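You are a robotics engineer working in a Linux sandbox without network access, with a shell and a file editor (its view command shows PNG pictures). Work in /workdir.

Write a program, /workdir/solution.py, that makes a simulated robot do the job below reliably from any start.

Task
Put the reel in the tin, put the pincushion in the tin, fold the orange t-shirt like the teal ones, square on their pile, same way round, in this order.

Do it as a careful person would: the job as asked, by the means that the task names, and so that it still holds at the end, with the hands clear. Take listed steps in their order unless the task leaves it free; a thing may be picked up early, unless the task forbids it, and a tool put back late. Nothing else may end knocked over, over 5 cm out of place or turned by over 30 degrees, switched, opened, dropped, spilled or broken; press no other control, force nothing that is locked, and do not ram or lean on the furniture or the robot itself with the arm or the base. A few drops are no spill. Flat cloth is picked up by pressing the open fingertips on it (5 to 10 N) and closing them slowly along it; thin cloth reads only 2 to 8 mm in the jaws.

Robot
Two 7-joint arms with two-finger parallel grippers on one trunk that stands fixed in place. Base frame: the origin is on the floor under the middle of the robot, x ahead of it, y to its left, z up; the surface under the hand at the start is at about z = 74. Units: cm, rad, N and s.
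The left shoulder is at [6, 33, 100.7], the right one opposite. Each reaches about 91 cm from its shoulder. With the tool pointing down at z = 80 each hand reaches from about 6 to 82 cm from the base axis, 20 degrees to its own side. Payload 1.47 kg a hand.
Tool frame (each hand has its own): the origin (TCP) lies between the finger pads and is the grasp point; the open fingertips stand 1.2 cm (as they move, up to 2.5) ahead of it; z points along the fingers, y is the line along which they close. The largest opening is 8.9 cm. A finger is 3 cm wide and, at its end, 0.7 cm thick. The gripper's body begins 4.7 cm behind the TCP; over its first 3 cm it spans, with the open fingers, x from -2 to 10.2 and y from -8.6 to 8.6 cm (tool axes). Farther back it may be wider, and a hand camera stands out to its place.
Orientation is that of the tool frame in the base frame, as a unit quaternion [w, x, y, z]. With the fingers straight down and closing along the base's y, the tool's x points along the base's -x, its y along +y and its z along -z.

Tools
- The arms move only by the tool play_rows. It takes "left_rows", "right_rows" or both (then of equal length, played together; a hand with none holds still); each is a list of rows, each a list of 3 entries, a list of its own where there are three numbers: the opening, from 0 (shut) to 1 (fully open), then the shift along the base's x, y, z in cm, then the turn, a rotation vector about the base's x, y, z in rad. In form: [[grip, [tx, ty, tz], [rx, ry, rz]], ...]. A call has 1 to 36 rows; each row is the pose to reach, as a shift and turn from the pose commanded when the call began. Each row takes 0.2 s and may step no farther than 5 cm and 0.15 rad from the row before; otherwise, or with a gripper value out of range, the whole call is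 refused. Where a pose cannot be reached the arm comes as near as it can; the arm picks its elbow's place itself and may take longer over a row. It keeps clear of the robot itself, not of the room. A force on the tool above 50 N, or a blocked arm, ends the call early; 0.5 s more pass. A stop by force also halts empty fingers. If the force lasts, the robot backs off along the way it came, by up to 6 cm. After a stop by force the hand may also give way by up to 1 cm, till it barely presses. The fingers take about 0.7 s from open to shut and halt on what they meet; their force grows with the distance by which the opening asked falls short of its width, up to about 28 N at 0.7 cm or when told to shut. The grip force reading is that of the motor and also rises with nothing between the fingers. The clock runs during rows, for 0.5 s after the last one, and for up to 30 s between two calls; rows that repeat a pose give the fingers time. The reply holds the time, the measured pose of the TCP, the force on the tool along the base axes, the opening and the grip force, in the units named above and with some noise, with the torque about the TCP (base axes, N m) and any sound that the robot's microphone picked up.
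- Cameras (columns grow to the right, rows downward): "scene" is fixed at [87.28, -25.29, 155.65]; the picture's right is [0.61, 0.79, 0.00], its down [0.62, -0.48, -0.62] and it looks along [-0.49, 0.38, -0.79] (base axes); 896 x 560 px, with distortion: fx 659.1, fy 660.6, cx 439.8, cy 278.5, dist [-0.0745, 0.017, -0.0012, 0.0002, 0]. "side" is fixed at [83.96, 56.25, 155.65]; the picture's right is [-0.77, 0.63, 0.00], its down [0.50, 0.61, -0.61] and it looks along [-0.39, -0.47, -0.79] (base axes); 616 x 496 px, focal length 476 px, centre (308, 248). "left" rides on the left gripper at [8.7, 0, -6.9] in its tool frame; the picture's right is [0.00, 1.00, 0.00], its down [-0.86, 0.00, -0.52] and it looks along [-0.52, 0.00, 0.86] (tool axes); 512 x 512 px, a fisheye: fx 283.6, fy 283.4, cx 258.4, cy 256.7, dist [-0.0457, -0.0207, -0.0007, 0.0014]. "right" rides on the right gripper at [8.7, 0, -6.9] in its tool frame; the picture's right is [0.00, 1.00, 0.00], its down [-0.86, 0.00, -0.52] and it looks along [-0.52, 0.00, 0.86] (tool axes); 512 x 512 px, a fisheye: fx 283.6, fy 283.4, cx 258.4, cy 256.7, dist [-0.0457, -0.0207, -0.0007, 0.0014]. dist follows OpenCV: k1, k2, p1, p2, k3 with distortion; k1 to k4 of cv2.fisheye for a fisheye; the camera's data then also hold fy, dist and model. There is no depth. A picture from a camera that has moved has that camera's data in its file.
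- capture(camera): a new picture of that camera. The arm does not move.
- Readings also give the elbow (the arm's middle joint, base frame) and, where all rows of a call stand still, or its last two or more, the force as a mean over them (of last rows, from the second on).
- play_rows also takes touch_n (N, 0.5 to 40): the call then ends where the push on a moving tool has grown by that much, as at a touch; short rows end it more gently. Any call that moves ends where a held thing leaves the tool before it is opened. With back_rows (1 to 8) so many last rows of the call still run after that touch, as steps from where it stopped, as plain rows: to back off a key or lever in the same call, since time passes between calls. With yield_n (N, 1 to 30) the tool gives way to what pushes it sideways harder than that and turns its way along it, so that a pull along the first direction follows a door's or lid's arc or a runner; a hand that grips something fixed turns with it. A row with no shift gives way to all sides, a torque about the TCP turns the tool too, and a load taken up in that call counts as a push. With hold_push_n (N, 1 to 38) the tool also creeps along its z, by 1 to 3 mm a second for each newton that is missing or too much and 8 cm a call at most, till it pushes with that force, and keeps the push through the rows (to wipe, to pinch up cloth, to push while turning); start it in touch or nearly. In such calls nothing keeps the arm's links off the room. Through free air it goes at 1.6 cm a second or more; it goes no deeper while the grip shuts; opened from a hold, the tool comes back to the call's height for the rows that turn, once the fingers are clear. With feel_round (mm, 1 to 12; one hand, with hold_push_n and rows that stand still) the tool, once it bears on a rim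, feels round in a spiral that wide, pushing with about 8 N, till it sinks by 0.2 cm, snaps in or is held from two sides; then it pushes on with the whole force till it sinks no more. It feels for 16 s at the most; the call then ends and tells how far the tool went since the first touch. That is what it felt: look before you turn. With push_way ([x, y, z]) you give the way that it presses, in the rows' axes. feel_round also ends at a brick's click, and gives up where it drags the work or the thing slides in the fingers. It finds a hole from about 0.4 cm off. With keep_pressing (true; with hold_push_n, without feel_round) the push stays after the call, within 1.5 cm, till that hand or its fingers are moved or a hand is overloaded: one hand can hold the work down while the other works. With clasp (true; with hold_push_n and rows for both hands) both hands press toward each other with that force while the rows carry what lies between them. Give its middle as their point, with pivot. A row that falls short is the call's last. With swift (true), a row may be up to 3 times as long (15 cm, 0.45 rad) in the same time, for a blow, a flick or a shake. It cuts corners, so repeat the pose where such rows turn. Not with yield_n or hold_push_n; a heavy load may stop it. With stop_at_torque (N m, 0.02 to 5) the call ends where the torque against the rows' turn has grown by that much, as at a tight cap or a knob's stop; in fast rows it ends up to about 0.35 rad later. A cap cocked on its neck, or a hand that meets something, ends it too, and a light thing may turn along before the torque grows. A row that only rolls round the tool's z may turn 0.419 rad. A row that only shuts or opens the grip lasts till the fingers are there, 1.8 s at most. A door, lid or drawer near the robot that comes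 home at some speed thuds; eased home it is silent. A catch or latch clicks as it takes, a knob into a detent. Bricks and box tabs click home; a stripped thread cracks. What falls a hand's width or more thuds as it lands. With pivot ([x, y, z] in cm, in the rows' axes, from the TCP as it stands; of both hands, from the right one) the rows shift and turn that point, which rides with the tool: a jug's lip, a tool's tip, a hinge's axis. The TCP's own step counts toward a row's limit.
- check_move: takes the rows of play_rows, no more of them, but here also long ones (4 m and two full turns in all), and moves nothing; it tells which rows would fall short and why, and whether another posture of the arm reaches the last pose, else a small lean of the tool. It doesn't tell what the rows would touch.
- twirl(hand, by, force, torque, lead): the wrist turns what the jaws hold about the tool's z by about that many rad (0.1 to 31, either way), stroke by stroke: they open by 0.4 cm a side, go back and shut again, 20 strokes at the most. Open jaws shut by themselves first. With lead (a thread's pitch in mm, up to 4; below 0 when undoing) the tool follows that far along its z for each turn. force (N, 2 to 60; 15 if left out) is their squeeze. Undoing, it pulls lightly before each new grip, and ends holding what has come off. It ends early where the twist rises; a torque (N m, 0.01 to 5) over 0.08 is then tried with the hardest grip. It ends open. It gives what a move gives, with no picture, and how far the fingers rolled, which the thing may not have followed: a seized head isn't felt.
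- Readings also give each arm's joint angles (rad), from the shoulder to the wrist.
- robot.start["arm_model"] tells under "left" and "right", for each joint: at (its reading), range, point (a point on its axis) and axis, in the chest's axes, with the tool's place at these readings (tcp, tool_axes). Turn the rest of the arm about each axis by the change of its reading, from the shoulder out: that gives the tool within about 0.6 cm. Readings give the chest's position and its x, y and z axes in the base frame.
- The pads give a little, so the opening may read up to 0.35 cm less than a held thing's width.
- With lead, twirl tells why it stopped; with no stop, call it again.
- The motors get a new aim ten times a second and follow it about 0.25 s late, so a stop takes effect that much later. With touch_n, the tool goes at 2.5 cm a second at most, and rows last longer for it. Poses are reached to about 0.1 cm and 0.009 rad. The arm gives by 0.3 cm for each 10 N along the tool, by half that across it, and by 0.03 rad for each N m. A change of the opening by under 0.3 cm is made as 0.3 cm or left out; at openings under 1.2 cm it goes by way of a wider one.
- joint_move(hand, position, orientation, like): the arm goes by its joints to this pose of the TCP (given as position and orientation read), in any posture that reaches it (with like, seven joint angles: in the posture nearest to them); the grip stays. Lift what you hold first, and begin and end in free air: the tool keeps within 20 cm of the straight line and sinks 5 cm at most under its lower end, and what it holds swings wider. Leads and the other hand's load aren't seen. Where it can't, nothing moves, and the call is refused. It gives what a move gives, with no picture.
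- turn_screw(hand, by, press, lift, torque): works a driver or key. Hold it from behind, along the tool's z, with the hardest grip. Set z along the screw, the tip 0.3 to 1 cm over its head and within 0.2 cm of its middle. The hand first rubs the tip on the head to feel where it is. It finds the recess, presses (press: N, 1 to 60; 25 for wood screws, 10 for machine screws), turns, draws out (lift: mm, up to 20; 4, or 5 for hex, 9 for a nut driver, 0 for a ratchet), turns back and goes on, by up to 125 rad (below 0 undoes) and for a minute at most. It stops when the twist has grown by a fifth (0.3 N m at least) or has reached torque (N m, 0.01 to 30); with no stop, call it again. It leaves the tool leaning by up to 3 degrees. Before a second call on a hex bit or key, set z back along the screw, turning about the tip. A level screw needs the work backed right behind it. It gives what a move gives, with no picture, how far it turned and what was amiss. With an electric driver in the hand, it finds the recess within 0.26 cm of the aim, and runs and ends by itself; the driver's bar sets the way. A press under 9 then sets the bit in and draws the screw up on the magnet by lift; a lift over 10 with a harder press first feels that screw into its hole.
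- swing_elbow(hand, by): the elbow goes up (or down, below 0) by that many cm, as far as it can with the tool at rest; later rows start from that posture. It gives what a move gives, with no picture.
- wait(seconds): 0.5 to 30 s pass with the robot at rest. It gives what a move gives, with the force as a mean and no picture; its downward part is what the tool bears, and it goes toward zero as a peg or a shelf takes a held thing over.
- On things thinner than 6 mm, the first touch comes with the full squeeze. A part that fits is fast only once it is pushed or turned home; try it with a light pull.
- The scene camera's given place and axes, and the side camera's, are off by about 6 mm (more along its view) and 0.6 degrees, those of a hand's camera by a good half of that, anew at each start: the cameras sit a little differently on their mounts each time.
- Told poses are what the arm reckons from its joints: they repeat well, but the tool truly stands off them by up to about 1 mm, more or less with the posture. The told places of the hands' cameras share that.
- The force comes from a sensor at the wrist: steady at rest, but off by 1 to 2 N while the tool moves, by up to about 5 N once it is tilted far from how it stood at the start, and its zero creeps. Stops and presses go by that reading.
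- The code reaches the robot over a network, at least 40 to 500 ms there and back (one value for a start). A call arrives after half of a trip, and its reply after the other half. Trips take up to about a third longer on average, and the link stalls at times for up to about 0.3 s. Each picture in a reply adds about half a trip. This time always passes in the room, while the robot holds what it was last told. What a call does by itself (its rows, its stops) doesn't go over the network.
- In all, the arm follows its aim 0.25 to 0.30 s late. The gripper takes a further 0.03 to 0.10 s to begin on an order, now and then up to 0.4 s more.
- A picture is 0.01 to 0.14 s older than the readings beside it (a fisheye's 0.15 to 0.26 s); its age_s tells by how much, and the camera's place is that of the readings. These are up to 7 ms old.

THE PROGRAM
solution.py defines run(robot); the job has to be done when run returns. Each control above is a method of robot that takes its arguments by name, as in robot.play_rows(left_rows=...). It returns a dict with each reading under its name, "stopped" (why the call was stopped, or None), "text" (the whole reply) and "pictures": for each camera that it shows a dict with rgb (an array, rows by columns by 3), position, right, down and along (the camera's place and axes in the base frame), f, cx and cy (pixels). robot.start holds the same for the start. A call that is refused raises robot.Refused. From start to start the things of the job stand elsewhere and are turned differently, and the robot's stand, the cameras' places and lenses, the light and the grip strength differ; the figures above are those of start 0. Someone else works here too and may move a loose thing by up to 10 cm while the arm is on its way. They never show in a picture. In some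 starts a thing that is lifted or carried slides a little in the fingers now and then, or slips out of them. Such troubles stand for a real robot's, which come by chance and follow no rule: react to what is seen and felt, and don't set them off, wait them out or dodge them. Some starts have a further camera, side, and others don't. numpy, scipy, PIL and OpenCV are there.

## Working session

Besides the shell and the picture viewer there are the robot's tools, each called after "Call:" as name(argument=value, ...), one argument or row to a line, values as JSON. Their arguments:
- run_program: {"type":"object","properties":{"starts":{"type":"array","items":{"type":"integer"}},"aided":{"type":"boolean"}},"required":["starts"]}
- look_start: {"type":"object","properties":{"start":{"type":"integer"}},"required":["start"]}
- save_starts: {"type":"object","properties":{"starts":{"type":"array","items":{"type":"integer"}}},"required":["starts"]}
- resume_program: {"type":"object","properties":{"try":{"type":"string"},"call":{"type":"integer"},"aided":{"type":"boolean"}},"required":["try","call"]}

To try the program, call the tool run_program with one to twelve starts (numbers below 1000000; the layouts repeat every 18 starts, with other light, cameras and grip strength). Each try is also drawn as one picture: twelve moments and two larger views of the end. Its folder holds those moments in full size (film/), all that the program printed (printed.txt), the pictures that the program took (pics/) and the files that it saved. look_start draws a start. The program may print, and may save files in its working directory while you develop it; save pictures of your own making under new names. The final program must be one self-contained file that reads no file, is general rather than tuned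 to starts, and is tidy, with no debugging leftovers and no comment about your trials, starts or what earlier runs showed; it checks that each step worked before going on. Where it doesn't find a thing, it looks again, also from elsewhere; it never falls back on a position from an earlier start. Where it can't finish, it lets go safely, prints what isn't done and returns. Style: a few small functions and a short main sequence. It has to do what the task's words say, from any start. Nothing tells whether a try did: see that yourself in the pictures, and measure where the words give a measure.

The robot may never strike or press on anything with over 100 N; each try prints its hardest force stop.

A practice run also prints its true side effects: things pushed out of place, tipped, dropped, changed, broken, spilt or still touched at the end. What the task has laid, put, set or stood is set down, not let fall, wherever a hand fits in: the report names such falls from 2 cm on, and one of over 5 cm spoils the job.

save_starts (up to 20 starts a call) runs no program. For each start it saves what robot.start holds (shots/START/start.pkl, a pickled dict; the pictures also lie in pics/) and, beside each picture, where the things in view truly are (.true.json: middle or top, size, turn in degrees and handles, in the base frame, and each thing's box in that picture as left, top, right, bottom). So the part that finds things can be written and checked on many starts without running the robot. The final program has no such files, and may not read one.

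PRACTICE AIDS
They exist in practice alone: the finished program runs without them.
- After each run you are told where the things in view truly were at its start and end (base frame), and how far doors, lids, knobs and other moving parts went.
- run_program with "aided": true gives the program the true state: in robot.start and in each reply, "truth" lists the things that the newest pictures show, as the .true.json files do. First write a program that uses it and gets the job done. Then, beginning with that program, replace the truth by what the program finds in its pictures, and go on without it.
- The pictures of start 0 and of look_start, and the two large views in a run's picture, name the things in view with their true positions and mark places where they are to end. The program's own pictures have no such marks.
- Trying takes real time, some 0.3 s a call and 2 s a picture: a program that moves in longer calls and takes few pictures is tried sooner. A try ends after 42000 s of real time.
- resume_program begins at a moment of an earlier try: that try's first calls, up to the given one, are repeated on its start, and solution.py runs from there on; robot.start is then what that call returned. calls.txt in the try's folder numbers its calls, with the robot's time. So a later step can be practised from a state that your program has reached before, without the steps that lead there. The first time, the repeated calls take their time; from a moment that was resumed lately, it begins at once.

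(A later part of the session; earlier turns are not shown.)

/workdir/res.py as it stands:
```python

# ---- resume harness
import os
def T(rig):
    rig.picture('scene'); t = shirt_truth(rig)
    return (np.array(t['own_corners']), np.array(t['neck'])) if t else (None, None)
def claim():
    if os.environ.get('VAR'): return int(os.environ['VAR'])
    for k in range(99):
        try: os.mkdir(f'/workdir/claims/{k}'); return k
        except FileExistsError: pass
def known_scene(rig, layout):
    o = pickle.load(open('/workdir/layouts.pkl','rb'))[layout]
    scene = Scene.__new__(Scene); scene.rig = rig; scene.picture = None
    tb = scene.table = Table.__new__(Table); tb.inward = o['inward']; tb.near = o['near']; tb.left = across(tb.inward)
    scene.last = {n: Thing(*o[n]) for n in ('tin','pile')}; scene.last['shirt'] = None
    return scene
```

View /workdir/view/b.png

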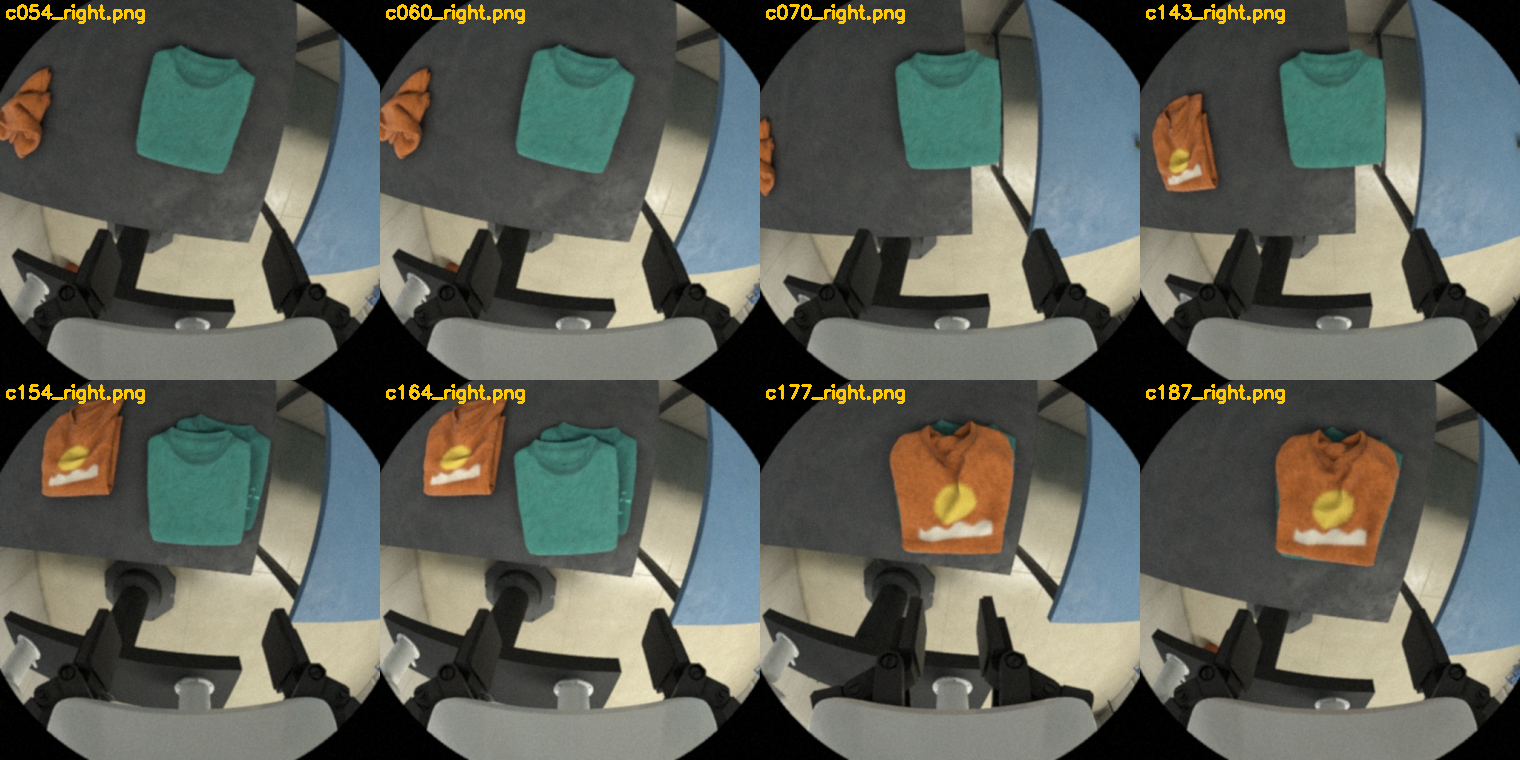

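```bash
cd /workdir; ls; wc -l src/*; cat build.sh
```

```text
build.sh
cam.py
claims
dry.py
dryres.py
exp.py
fake.py
kin.py
lay.py
layouts.pkl
layouts.py
lib0.py
lib1.py
log.txt
mont.py
old
ortho.py
pics
post.py
res.py
runs
seq.py
seq2.py
shots
solution.py
src
st2.py
stage.py
start0
t.py
t2.py
t3.py
ttab.py
tv.py
view
which.py
  335 src/a_motion.py
  209 src/b_vision.py
  171 src/c_tin.py
  271 src/d_shape.py
   93 src/dbg.py
  249 src/e_air.py
  169 src/f_fold.py
   71 src/g_pile.py
   60 src/z_main.py
 1628 total
#!/bin/bash
# build.sh exp|res|dbg|final
cd /workdir
if [ "$1" = exp ]; then cat src/[a-z]_*.py which.py src/dbg.py exp.py > solution.py
elif [ "$1" = res ]; then cat src/[a-z]_*.py which.py src/dbg.py res.py exp.py > solution.py; rm -rf claims; mkdir claims; chmod 777 claims
elif [ "$1" = dbg ]; then cat src/[a-z]_*.py src/dbg.py > solution.py
else cat src/[a-z]_*.py > solution.py; fi
python3 -c "import ast;ast.parse(open('/workdir/solution.py').read())"
```

```bash
cd /workdir; cat src/a_motion.py src/b_vision.py
```

```text
"""Put the reel and the pincushion in the tin, then fold the orange t-shirt onto the teal pile.

Lengths are in cm in the base frame; tilts and rolls are in degrees.
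"""
from contextlib import suppress
from itertools import product

import cv2
import numpy as np
from scipy import ndimage
from scipy.optimize import least_squares
from scipy.spatial.transform import Rotation as Rot

HANDS = ('left', 'right')
OTHER = {'left': 'right', 'right': 'left'}
SIDE = {'left': 1, 'right': -1}
SHOULDER = {h: np.array([6., 33. * SIDE[h], 100.7]) for h in HANDS}
UP = np.array([0., 0., 1.])
TABLE = 74.          # height of the table top
OPEN = 8.88          # widest opening of the jaws
TIPS = 2.4           # how far nearly shut fingertips stand ahead of the TCP
REACH = 63.          # farthest that the wrist is taken from the shoulder


class Failed(Exception):
    """A step didn't work."""


# ---------------------------------------------------------------- geometry

def unit(v):
    v = np.asarray(v, float)
    return v / (np.linalg.norm(v) + 1e-12)


def at(p, z):
    return np.array([p[0], p[1], z], float)


def level(v):
    return unit(at(v, 0))


def across(v):
    """The level direction a quarter turn to the left of v."""
    return level([-v[1], v[0]])


def turned(v, degrees):
    return Rot.from_rotvec(UP * np.radians(degrees)).apply(v)


def angle(a, b):
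    """By how many degrees the level direction b lies to the left of a."""
    return np.degrees(np.arctan2(across(a) @ b, level(a) @ b))


def gap(a, b):
    return float(np.hypot(a[0] - b[0], a[1] - b[1]))


def outward(hand, p):
    return level(at(p, 0) - SHOULDER[hand])


def nearest_hand(*points):
    return min(HANDS, key=lambda h: max(gap(p, SHOULDER[h]) for p in points))


def handiest(*points):
    """The hand that is least stretched or cramped at the points."""
    return min(HANDS, key=lambda h: max(abs(gap(p, SHOULDER[h]) - 55) for p in points))


def wrist_axes(hand, p, z):
    """Tool axes for the direction z with the last joint in mid range: camera outside or on top."""
    x = unit(np.cross(z, across(outward(hand, p - 24.7 * z))))
    return np.stack([x, np.cross(z, x), z], 1)


def wrist(hand, p, z):
    """The wrist's place as seen from the shoulder."""
    return p - 24.7 * z - 7.6 * wrist_axes(hand, p, z)[:, 0] - SHOULDER[hand]


def lean(way, tilt):
    return np.sin(np.radians(tilt)) * level(way) - np.cos(np.radians(tilt)) * UP


def at_ease(hand, p, z):
    """Whether the arm is neither stretched nor cramped with the tool at p, pointing along z."""
    w = wrist(hand, p, z)
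    return 28 < np.linalg.norm(w) < REACH and w @ outward(hand, p) > 22


def least_tilt(hand, p, way, wish=0):
    """The lean toward way that is nearest to wish and leaves the arm at ease, or None."""
    tilts = sorted(range(-44, 91, 2), key=lambda t: abs(t - wish))
    return next((tilt for tilt in tilts if at_ease(hand, p, lean(way, tilt))), None)


def rolled(hand, p, z, roll):
    return Rot.from_matrix(wrist_axes(hand, p, z)) * Rot.from_rotvec([0, 0, np.radians(roll)])


def roll_of(hand, p, turn):
    axes = turn.as_matrix()
    x = wrist_axes(hand, p, axes[:, 2]).T @ axes[:, 0]
    return np.degrees(np.arctan2(x[1], x[0]))


def facing(hand, p, tilt=0):
    """Tool orientation at p that leans away from the shoulder by tilt, or as the reach needs it."""
    needed = least_tilt(hand, p, outward(hand, p), tilt)
    if needed is None:
        needed = 60 if gap(p, SHOULDER[hand]) > 50 else -44
    return rolled(hand, p, lean(outward(hand, p), needed), 0)


def squared(hand, p, camera, way, tilt=0):
    """Orientation with the camera on the given side, leaning toward way by tilt or as the reach needs it."""
    needed = least_tilt(hand, p, way, tilt)
    if needed is None:
        return None
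    z = lean(way, needed)
    x = Rot.from_rotvec(across(way) * -np.radians(needed)).apply(level(camera))
    return Rot.from_matrix(np.stack([x, np.cross(z, x), z], 1))


def beside(hand, p, closing):
    """The camera's side, away from the shoulder, for jaws that close along the given line."""
    return across(closing) * (1 if across(closing) @ outward(hand, p) >= 0 else -1)


def upright(hand, p, closing, tilt=0):
    """Orientation with both fingertips level, closing along the given line, leaning only for reach."""
    way = beside(hand, p, closing)
    return squared(hand, p, way, way, tilt)


def slanted(hand, p, camera, scoop=0, paired=False):
    """Orientation with its x near the camera's way and the tool pointing to the left of that by about scoop, or None.

    Paired with the other hand, the wrist never leans toward it.
    """
    camera, side, wish = level(camera), across(camera), np.degrees(np.arcsin(unit(camera)[2]))
    tilts = [tilt for tilt in range(-24, 71, 3) if not paired or (tilt - wish) * camera[1] * SIDE[hand] < 1]
    for slope, tilt in sorted(product(range(-60, 61, 3), tilts), key=lambda t: 2.5 * abs(t[0] - scoop) + abs(t[1] - wish)):
        down = lean(side, slope)
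        z = np.cos(np.radians(tilt)) * down + np.sin(np.radians(tilt)) * camera
        if at_ease(hand, p, z):
            y = np.cross(down, camera)
            return Rot.from_matrix(np.stack([np.cross(y, z), y, z], 1))
    return None


def in_reach(hand, p, turn):
    """The pose, leant outward about the fingertips if the arm would not reach it otherwise."""
    tips, nudge = p + TIPS * turn.apply(UP), Rot.from_rotvec(across(outward(hand, p)) * -.02)
    for _ in range(50):
        stretch = [np.linalg.norm(wrist(hand, p, t.apply(UP))) for t in (turn, nudge * turn)]
        if stretch[0] < REACH + .5 or stretch[1] > stretch[0]:
            break
        turn = nudge * turn
        p = tips - TIPS * turn.apply(UP)
    return p, turn


def tips_at(p, turn, clearance):
    """The TCP's place when the nearly shut fingertips are so far above the table at p."""
    x, y, z = turn.as_matrix().T
    knuckles = .6 + 5.8 * abs(y[2]) - 7 * abs(z[2])
    return at(p, TABLE + max(clearance + .8 * abs(x[2]) + .7 * abs(y[2]), knuckles)) - TIPS * z


def carrying(hand, p, clearance, camera):
    """A waypoint with the fingertips so far above p, or as near as they get, and the camera on the given side."""
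    way = outward(hand, p)
    for back in range(40):
        turn = squared(hand, at(p - back * way, TABLE + clearance + TIPS), camera, way)
        if turn is not None:
            return tips_at(p - back * way, turn, clearance), turn, None
    raise Failed('a place is out of reach')


def touching(hand, p, clearance, camera, scoop=0, paired=False):
    """Like carrying, but with both fingertips level, or the left-pointing slope given by scoop, where reach allows."""
    turn = slanted(hand, at(p, TABLE + clearance + TIPS), camera, scoop, paired)
    return carrying(hand, p, clearance, camera) if turn is None else (tips_at(p, turn, clearance), turn, None)


def elbow_up(hand, p, tilt):
    """Joint angles for p with the elbow on top and the tool leaning outward."""
    way = outward(hand, p)
    w = wrist(hand, p, lean(way, tilt))
    upper, fore = 29.77, 35.13
    bend = np.arccos(np.clip((w @ w - upper ** 2 - fore ** 2) / (2 * upper * fore), -1, 1))
    q2 = np.arctan2(w @ way, w[2]) - np.arctan2(fore * np.sin(bend), upper + fore * np.cos(bend)) - .177
    q4 = bend + .4
    return [-SIDE[hand] * np.arctan2(way[1], way[0]), q2, 0., q4, 0., np.pi - np.radians(tilt) - q2 - q4, 0.]


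def between(hand, a, b, t):
    """The pose at the share t of the way from a to b, with lean and roll blended as the arm sees them."""
    def plane(p):
        return np.stack([outward(hand, p), across(outward(hand, p)), UP], 1)

    p = a[0] + (b[0] - a[0]) * t
    za, zb = (plane(pose[0]).T @ pose[1].apply(UP) for pose in (a, b))
    ra, rb = roll_of(hand, a[0], a[1]), roll_of(hand, b[0], b[1])
    return p, rolled(hand, p, plane(p) @ unit(za + (zb - za) * t), ra + (rb - ra) * t), a[2] + (b[2] - a[2]) * t


# ---------------------------------------------------------------- the robot

class Rig:
    """Moves the hands through waypoints (place, orientation, opening in cm); None keeps a value."""

    def __init__(self, robot):
        self.robot = robot
        self.state = dict(robot.start)
        self.jaws = {h: 0. if robot.start[h + '_finger_force'] > 8 else self.opening(h) for h in HANDS}

    def call(self, tool, **arguments):
        reply = getattr(self.robot, tool)(**arguments)
        self.state.update(reply)
        return reply

    def place(self, hand):
        return np.array(self.state[hand + '_position'], float)

    def turn(self, hand):
        return Rot.from_quat(np.roll(self.state[hand + '_orientation'], -1))

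    def opening(self, hand):
        return self.state[hand + '_opening']

    def force(self, hand):
        return np.array(self.state[hand + '_contact_force'], float)

    def picture(self, camera):
        picture = dict(self.call('capture', camera=camera)['pictures'][camera])
        picture['jaws'] = self.opening(camera) if camera in HANDS else None
        return picture

    def unwind(self):
        """Take both empty hands by the joints to where their elbows are up and their wrists in mid range."""
        low = [hand for hand in HANDS if self.place(hand)[2] < TABLE + 20]
        if low:
            self.move({hand: (at(self.place(hand), TABLE + 22), None, None) for hand in low})
        for hand in HANDS:
            p = np.array([48., 27. * SIDE[hand], 108.])
            turn = rolled(hand, p, lean(outward(hand, p), 24), 0)
            self.call('joint_move', hand=hand, position=p.tolist(), orientation=np.roll(turn.as_quat(), 1).tolist(),
                      like=[float(q) for q in elbow_up(hand, p, 24)])

    def untwist(self):
        """Unwind if an upper arm has turned half round, since its elbow would then swing out to the side."""
        if all(self.jaws.values()) and any(abs(self.state[hand + '_joint angles'][2]) > 1.5 for hand in HANDS):
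            with suppress(self.robot.Refused):
                self.unwind()

    def raise_elbow(self, hand):
        """Bring the elbow back on top if it has drifted to a side."""
        way = level(wrist(hand, self.place(hand), self.turn(hand).apply(UP)))
        if abs((np.array(self.state[hand + '_elbow']) - SHOULDER[hand]) @ across(way)) > 8:
            self.call('swing_elbow', hand=hand, by=10)

    def _rows(self, ways, step, turn):
        now = {h: (self.place(h), self.turn(h), self.jaws[h]) for h in ways}
        poses = {h: [now[h]] for h in ways}
        for k in range(max(map(len, ways.values()))):
            aims, count = {}, 1
            for hand, way in ways.items():
                point = way[k] if k < len(way) else (None, None, None)
                p, aim, jaws = (old if new is None else new for old, new in zip(now[hand], point))
                aims[hand] = (*in_reach(hand, p, aim), jaws)
                count = max(count, *point[3:], int(np.ceil(np.linalg.norm(aims[hand][0] - now[hand][0]) / step)))
            for _ in range(8):
                legs = {h: [now[h]] + [between(h, now[h], aims[h], (i + 1) / count) for i in range(count)] for h in ways}
                widest = max((b[1] * a[1].inv()).magnitude() for leg in legs.values() for a, b in zip(leg, leg[1:]))
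                if widest <= turn:
                    break
                count = min(max(count + 1, int(count * widest / turn)), 72)
            for hand in ways:
                poses[hand] += legs[hand][1:]
            now = aims
        return poses

    def move(self, ways, step=4.8, **options):
        """Play the waypoints of one or both hands; a fourth entry is a leg's least number of rows.

        Returns True if the hands got there without a stop.
        """
        ways = {h: way if isinstance(way, list) else [way] for h, way in ways.items()}
        poses = self._rows(ways, step, .43 if options.get('swift') else .143)
        for first in range(0, max(map(len, poses.values())) - 1, 36):
            rows = {}
            for hand, path in poses.items():
                p0, turn0, _ = path[first]
                part = path[first + 1:first + 37]
                rows[hand + '_rows'] = [[float(np.clip(jaws / OPEN, 0, 1)), (p - p0).tolist(),
                                         (turn * turn0.inv()).as_rotvec().tolist()] for p, turn, jaws in part]
                self.jaws[hand] = part[-1][2]
            if self.call('play_rows', **rows, **options)['stopped']:
                return False
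        return all(np.linalg.norm(self.place(h) - poses[h][-1][0]) < 1.5 for h in ways)

    def travel(self, hand, p, turn, jaws=None):
        """Waypoints that take a hand to p over everything on the table."""
        here, safe = self.place(hand), TABLE + 15
        way = [(at(here, safe), None, None)] if here[2] < safe - 2 and gap(here, p) > 4 else []
        if p[2] < safe - 2 and gap(here, p) > 4:
            way.append((at(p, safe), turn, jaws))
        return way + [(p, turn, jaws)]

    def rest(self, hand):
        """Waypoints that take a hand out of the other's way."""
        p = np.array([37., 36. if hand == 'left' else -44., 120.])
        return self.travel(hand, p, facing(hand, p), OPEN)

    def reach(self, aims):
        """Take hands to their aims (place, orientation, opening); a hand without one, which is empty, makes room."""
        self.untwist()
        ways = {hand: self.travel(hand, *aim) for hand, aim in aims.items()}
        for hand, aim in aims.items():
            other = OTHER[hand]
            if other not in aims and gap(self.place(other), self.rest(other)[-1][0]) > 5:
                ways[other] = self.rest(other)
                if gap(self.place(other), aim[0]) < 35:
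                    ways[hand] = [(None, None, None)] * len(ways[other]) + ways[hand]
        arrived = self.move(ways)
        for hand in ways:
            self.raise_elbow(hand)
        return arrived

# ---------------------------------------------------------------- seeing

HUES = {'orange': (12, 34, .4), 'red': (-15, 11, .42), 'blue': (205, 245, .33), 'teal': (150, 192, .25),
        'yellow': (36, 70, .25)}     # from, to, least saturation


def project(picture, points):
    """Pixel columns and rows of points, and whether the camera has a free view of them."""
    axes = np.array([picture['right'], picture['down'], picture['along']], 'f4')
    x, y, z = np.moveaxis((points - np.array(picture['position'])).astype('f4') @ axes.T, -1, 0)
    k = picture.get('dist', np.zeros(5))
    if picture.get('model') == 'fisheye':
        r = np.hypot(x, y) + 1e-6
        theta = np.arctan2(r, z)
        scale = theta * np.polyval([*k[3::-1], 1], theta ** 2) / r
        u, v = x * scale, y * scale
        between_fingers = (np.abs(u) < .29) & (v < .5) & ((picture.get('jaws') or 0) > 8.5)
        free = (theta < 1.) & ((v < .06) | between_fingers)
    else:
        u, v = x / np.maximum(z, 1), y / np.maximum(z, 1)
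        r2 = np.minimum(u * u + v * v, 2)
        scale = np.polyval([k[4], k[1], k[0], 1], r2)
        u, v, free = u * scale, v * scale, (z > 1) & (r2 < 1.2)
    u, v = u * picture['f'] + picture['cx'], v * picture.get('fy', picture['f']) + picture['cy']
    height, width = picture['rgb'].shape[:2]
    return u.astype('f4'), v.astype('f4'), free & (u > 1) & (v > 1) & (u < width - 2) & (v < height - 2)


class Map:
    """A picture redrawn to scale on a square of a plane, level unless other axes are given."""

    def __init__(self, picture, middle, half, cell, rows=(1, 0, 0), columns=(0, 1, 0)):
        self.cell, self.axes = cell, np.array([rows, columns], float)
        self.origin = middle - half * self.axes.sum(0)
        size = int(2 * half / cell) + 1
        self.points = self.spot(np.moveaxis(np.indices((size, size)), 0, -1))
        u, v, self.seen = project(picture, self.points)
        self.rgb = cv2.remap(picture['rgb'], u, v, cv2.INTER_LINEAR)
        hsv = cv2.cvtColor(cv2.blur(self.rgb.astype('f4') / 255, (2, 2)), cv2.COLOR_RGB2HSV)
        self.hue, self.saturation, self.value = (hsv[..., 0] + 30) % 360 - 30, hsv[..., 1], hsv[..., 2]

    def spot(self, index):
        return self.origin + np.asarray(index) @ self.axes * self.cell

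    def sample(self, image, points):
        index = (points - self.origin) @ self.axes.T / self.cell
        return ndimage.map_coordinates(image.astype('f4'), np.moveaxis(index, -1, 0), order=1)

    def colour(self, name):
        low, high, strength = HUES[name]
        return (self.hue > low) & (self.hue < high) & (self.saturation > strength) & (self.value > .1) & self.seen

    def morph(self, mask, operation, width):
        size = int(width / self.cell) | 1
        disc = cv2.getStructuringElement(cv2.MORPH_ELLIPSE, (size, size))
        return cv2.morphologyEx(mask.astype('u1'), operation, disc) > 0

    def area(self, mask):
        return mask.sum() * self.cell ** 2

    def blobs(self, mask, least, most=np.inf):
        """The filled patches of a mask with an area in the given range, largest first."""
        labels, _ = ndimage.label(ndimage.binary_fill_holes(mask))
        areas = np.bincount(labels.ravel()) * self.cell ** 2
        return [labels == i for i in np.argsort(-areas) if i and least < areas[i] < most]

    def whole(self, mask):
        """Whether a patch lies entirely within what was seen."""
        rim = ndimage.binary_dilation(mask, iterations=2)
        return self.seen[rim].all() and not (rim[[0, -1]].any() or rim[:, [0, -1]].any())

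    def box(self, mask):
        """Middle, long direction, length and width of the smallest rectangle round a patch."""
        middle, (a, b), turn = cv2.minAreaRect(np.argwhere(mask).astype('f4'))
        turn = np.radians(turn if a >= b else turn + 90)
        return Thing(self.spot(middle), np.array([np.cos(turn), np.sin(turn)]) @ self.axes,
                     (max(a, b) + .5) * self.cell, (min(a, b) + .5) * self.cell)


class Thing:
    """A rectangle on the table."""

    def __init__(self, middle, way, length, width):
        self.middle, self.way, self.length, self.width = middle, way, length, width

    def distance(self, points):
        """How far points lie outside the rectangle (below 0: inside)."""
        offset = points - self.middle
        along = np.abs(offset @ self.way) - self.length / 2
        side = np.abs(offset @ across(self.way)) - self.width / 2
        return np.hypot(np.maximum(along, 0), np.maximum(side, 0)) + np.minimum(np.maximum(along, side), 0)

    def outline(self):
        grid = np.linspace(-.5, .5, 5)
        return np.array([self.middle + a * self.length * self.way + b * self.width * across(self.way)
                         for a in grid for b in grid if .5 in (abs(a), abs(b))])


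def brightness_steps(picture, middle):
    """Places in the table's plane where bright meets dark, each with the way to the dark side."""
    view = Map(picture, at(middle, TABLE), 80, .5)
    slope = np.stack(np.gradient(cv2.GaussianBlur(np.log(view.value + .03), (0, 0), 1.5)), -1)
    steep = np.linalg.norm(slope, axis=-1)
    strong = ndimage.binary_erosion(view.seen, iterations=5) & (steep > .035) & ~view.morph(
        view.saturation > .4, cv2.MORPH_DILATE, 4)
    return np.hstack([view.points[strong][:, :2], -slope[strong] / steep[strong][:, None]])


def longest_step(steps, way, low, high):
    """The weight and the place along way of the longest straight step that gets darker that way."""
    votes, places = np.histogram(steps[steps[:, 2:] @ way[:2] > .97, :2] @ way[:2], np.arange(low, high, .5))
    votes = ndimage.gaussian_filter1d(votes.astype(float), 2)
    return votes.max(), places[votes.argmax()] + .25


class Table:
    """The table's near edge: the longest straight step from bright floor to dark top."""

    def __init__(self, pictures):
        steps = np.concatenate([brightness_steps(picture, (50, -15)) for picture in pictures])
        ways = [turned([1, 0, 0], degrees) for degrees in np.arange(-65, 65.1, .5)]
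        self.inward = max(ways, key=lambda way: longest_step(steps, way, 28, 70)[0])
        self.left = across(self.inward)
        weight, self.near = longest_step(steps, self.inward, 28, 70)
        if not weight:
            raise Failed("the table's edge was not found")

    def free_to_right(self, picture, p):
        """How far the table is seen to go on to the right of p."""
        weight, end = longest_step(brightness_steps(picture, p), self.left, p @ self.left - 50, p @ self.left - 10)
        return p @ self.left - end if weight > 4 else 0

    def depth(self, points):
        return points @ self.inward - self.near

    def spot(self, sideways, depth, height=0.):
        return self.left * sideways + self.inward * (self.near + depth) + UP * (TABLE + height)

    def covers(self, points):
        return (self.depth(points) > -2) & (self.depth(points) < 66)


def see_small(view, on_table, colour):
    """The reel (orange, with pale ends) or the pincushion (red, on a pale base)."""
    coloured = view.colour(colour) & on_table
    if colour == 'red':
        found = view.blobs(view.morph(coloured, cv2.MORPH_OPEN, 1.2), 5, 30)
    else:
        least = view.rgb.min(-1)
        pale = (least > 1.35 * np.median(least[on_table & view.seen])) & on_table
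        shirt = view.morph(view.morph(coloured, cv2.MORPH_CLOSE, .6), cv2.MORPH_OPEN, 5)
        coloured &= ~view.morph(shirt, cv2.MORPH_DILATE, 1)
        pale &= view.morph(coloured, cv2.MORPH_DILATE, 2)
        found = view.blobs(view.morph(view.morph(coloured | pale, cv2.MORPH_CLOSE, .6), cv2.MORPH_OPEN, 1.6), 5, 30)
        found = [b for b in found if view.area(b & pale) > .35 and view.area(b & coloured) > 2]
        found.sort(key=lambda b: -view.area(b & pale))
    return next((view.box(b) for b in found if view.whole(b)), None)


def see_tin(view, on_table):
    mask = view.morph(view.colour('blue') & on_table, cv2.MORPH_CLOSE, 1.5)
    found = view.blobs(view.morph(mask, cv2.MORPH_OPEN, .8), 90, 280)
    return next((view.box(b) for b in found if view.whole(b)), None)


def see_pile(view, on_table):
    """The teal pile, with its direction toward the collar."""
    found = view.blobs(view.morph(view.colour('teal') & on_table, cv2.MORPH_OPEN, 2), 250, 800)
    if not found or not view.whole(found[0]):
        return None
    pile = view.box(found[0])
    shade = np.log(view.value + .03)
    marks = np.abs(ndimage.gaussian_filter(shade, .3 / view.cell) - ndimage.gaussian_filter(shade, 1. / view.cell))
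    ends = [Thing(pile.middle + sign * 5.5 * pile.way, pile.way, 6, 11).distance(view.points) < 0 for sign in (1, -1)]
    if marks[ends[1]].mean() > marks[ends[0]].mean():
        pile.way = -pile.way
    return pile


def see_shirt(view, on_table, colours=('orange',)):
    """The largest patch of cloth in the given colours, or None."""
    mask = view.morph(np.any([view.colour(name) for name in colours], axis=0) & on_table, cv2.MORPH_CLOSE, .8)
    found = view.blobs(view.morph(mask, cv2.MORPH_OPEN, .8), 120)
    return found[0] if found else None


def see_heap(view, on_table):
    mask = see_shirt(view, on_table)
    return view.box(mask) if mask is not None and view.whole(mask) else None


SEEN_AT = {'reel': 1.6, 'pincushion': 2.2, 'tin': 3.2, 'pile': 4., 'shirt': 1.}    # height of each outline


def see(name, picture, table, near=None):
    """Find a thing in a picture, near a given place or anywhere on the table; None if it isn't there."""
    z = TABLE + SEEN_AT[name]
    if near is None:
        view = Map(picture, at(picture['position'], z), 55, .25)
    else:
        view = Map(picture, at(near, z), 34 if name in ('pile', 'shirt') else 22, .15)
    on_table = table.covers(view.points) & view.seen
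    if not on_table.any():
        return None
    if name in ('reel', 'pincushion'):
        return see_small(view, on_table, 'orange' if name == 'reel' else 'red')
    return {'tin': see_tin, 'pile': see_pile, 'shirt': see_heap}[name](view, on_table)
```

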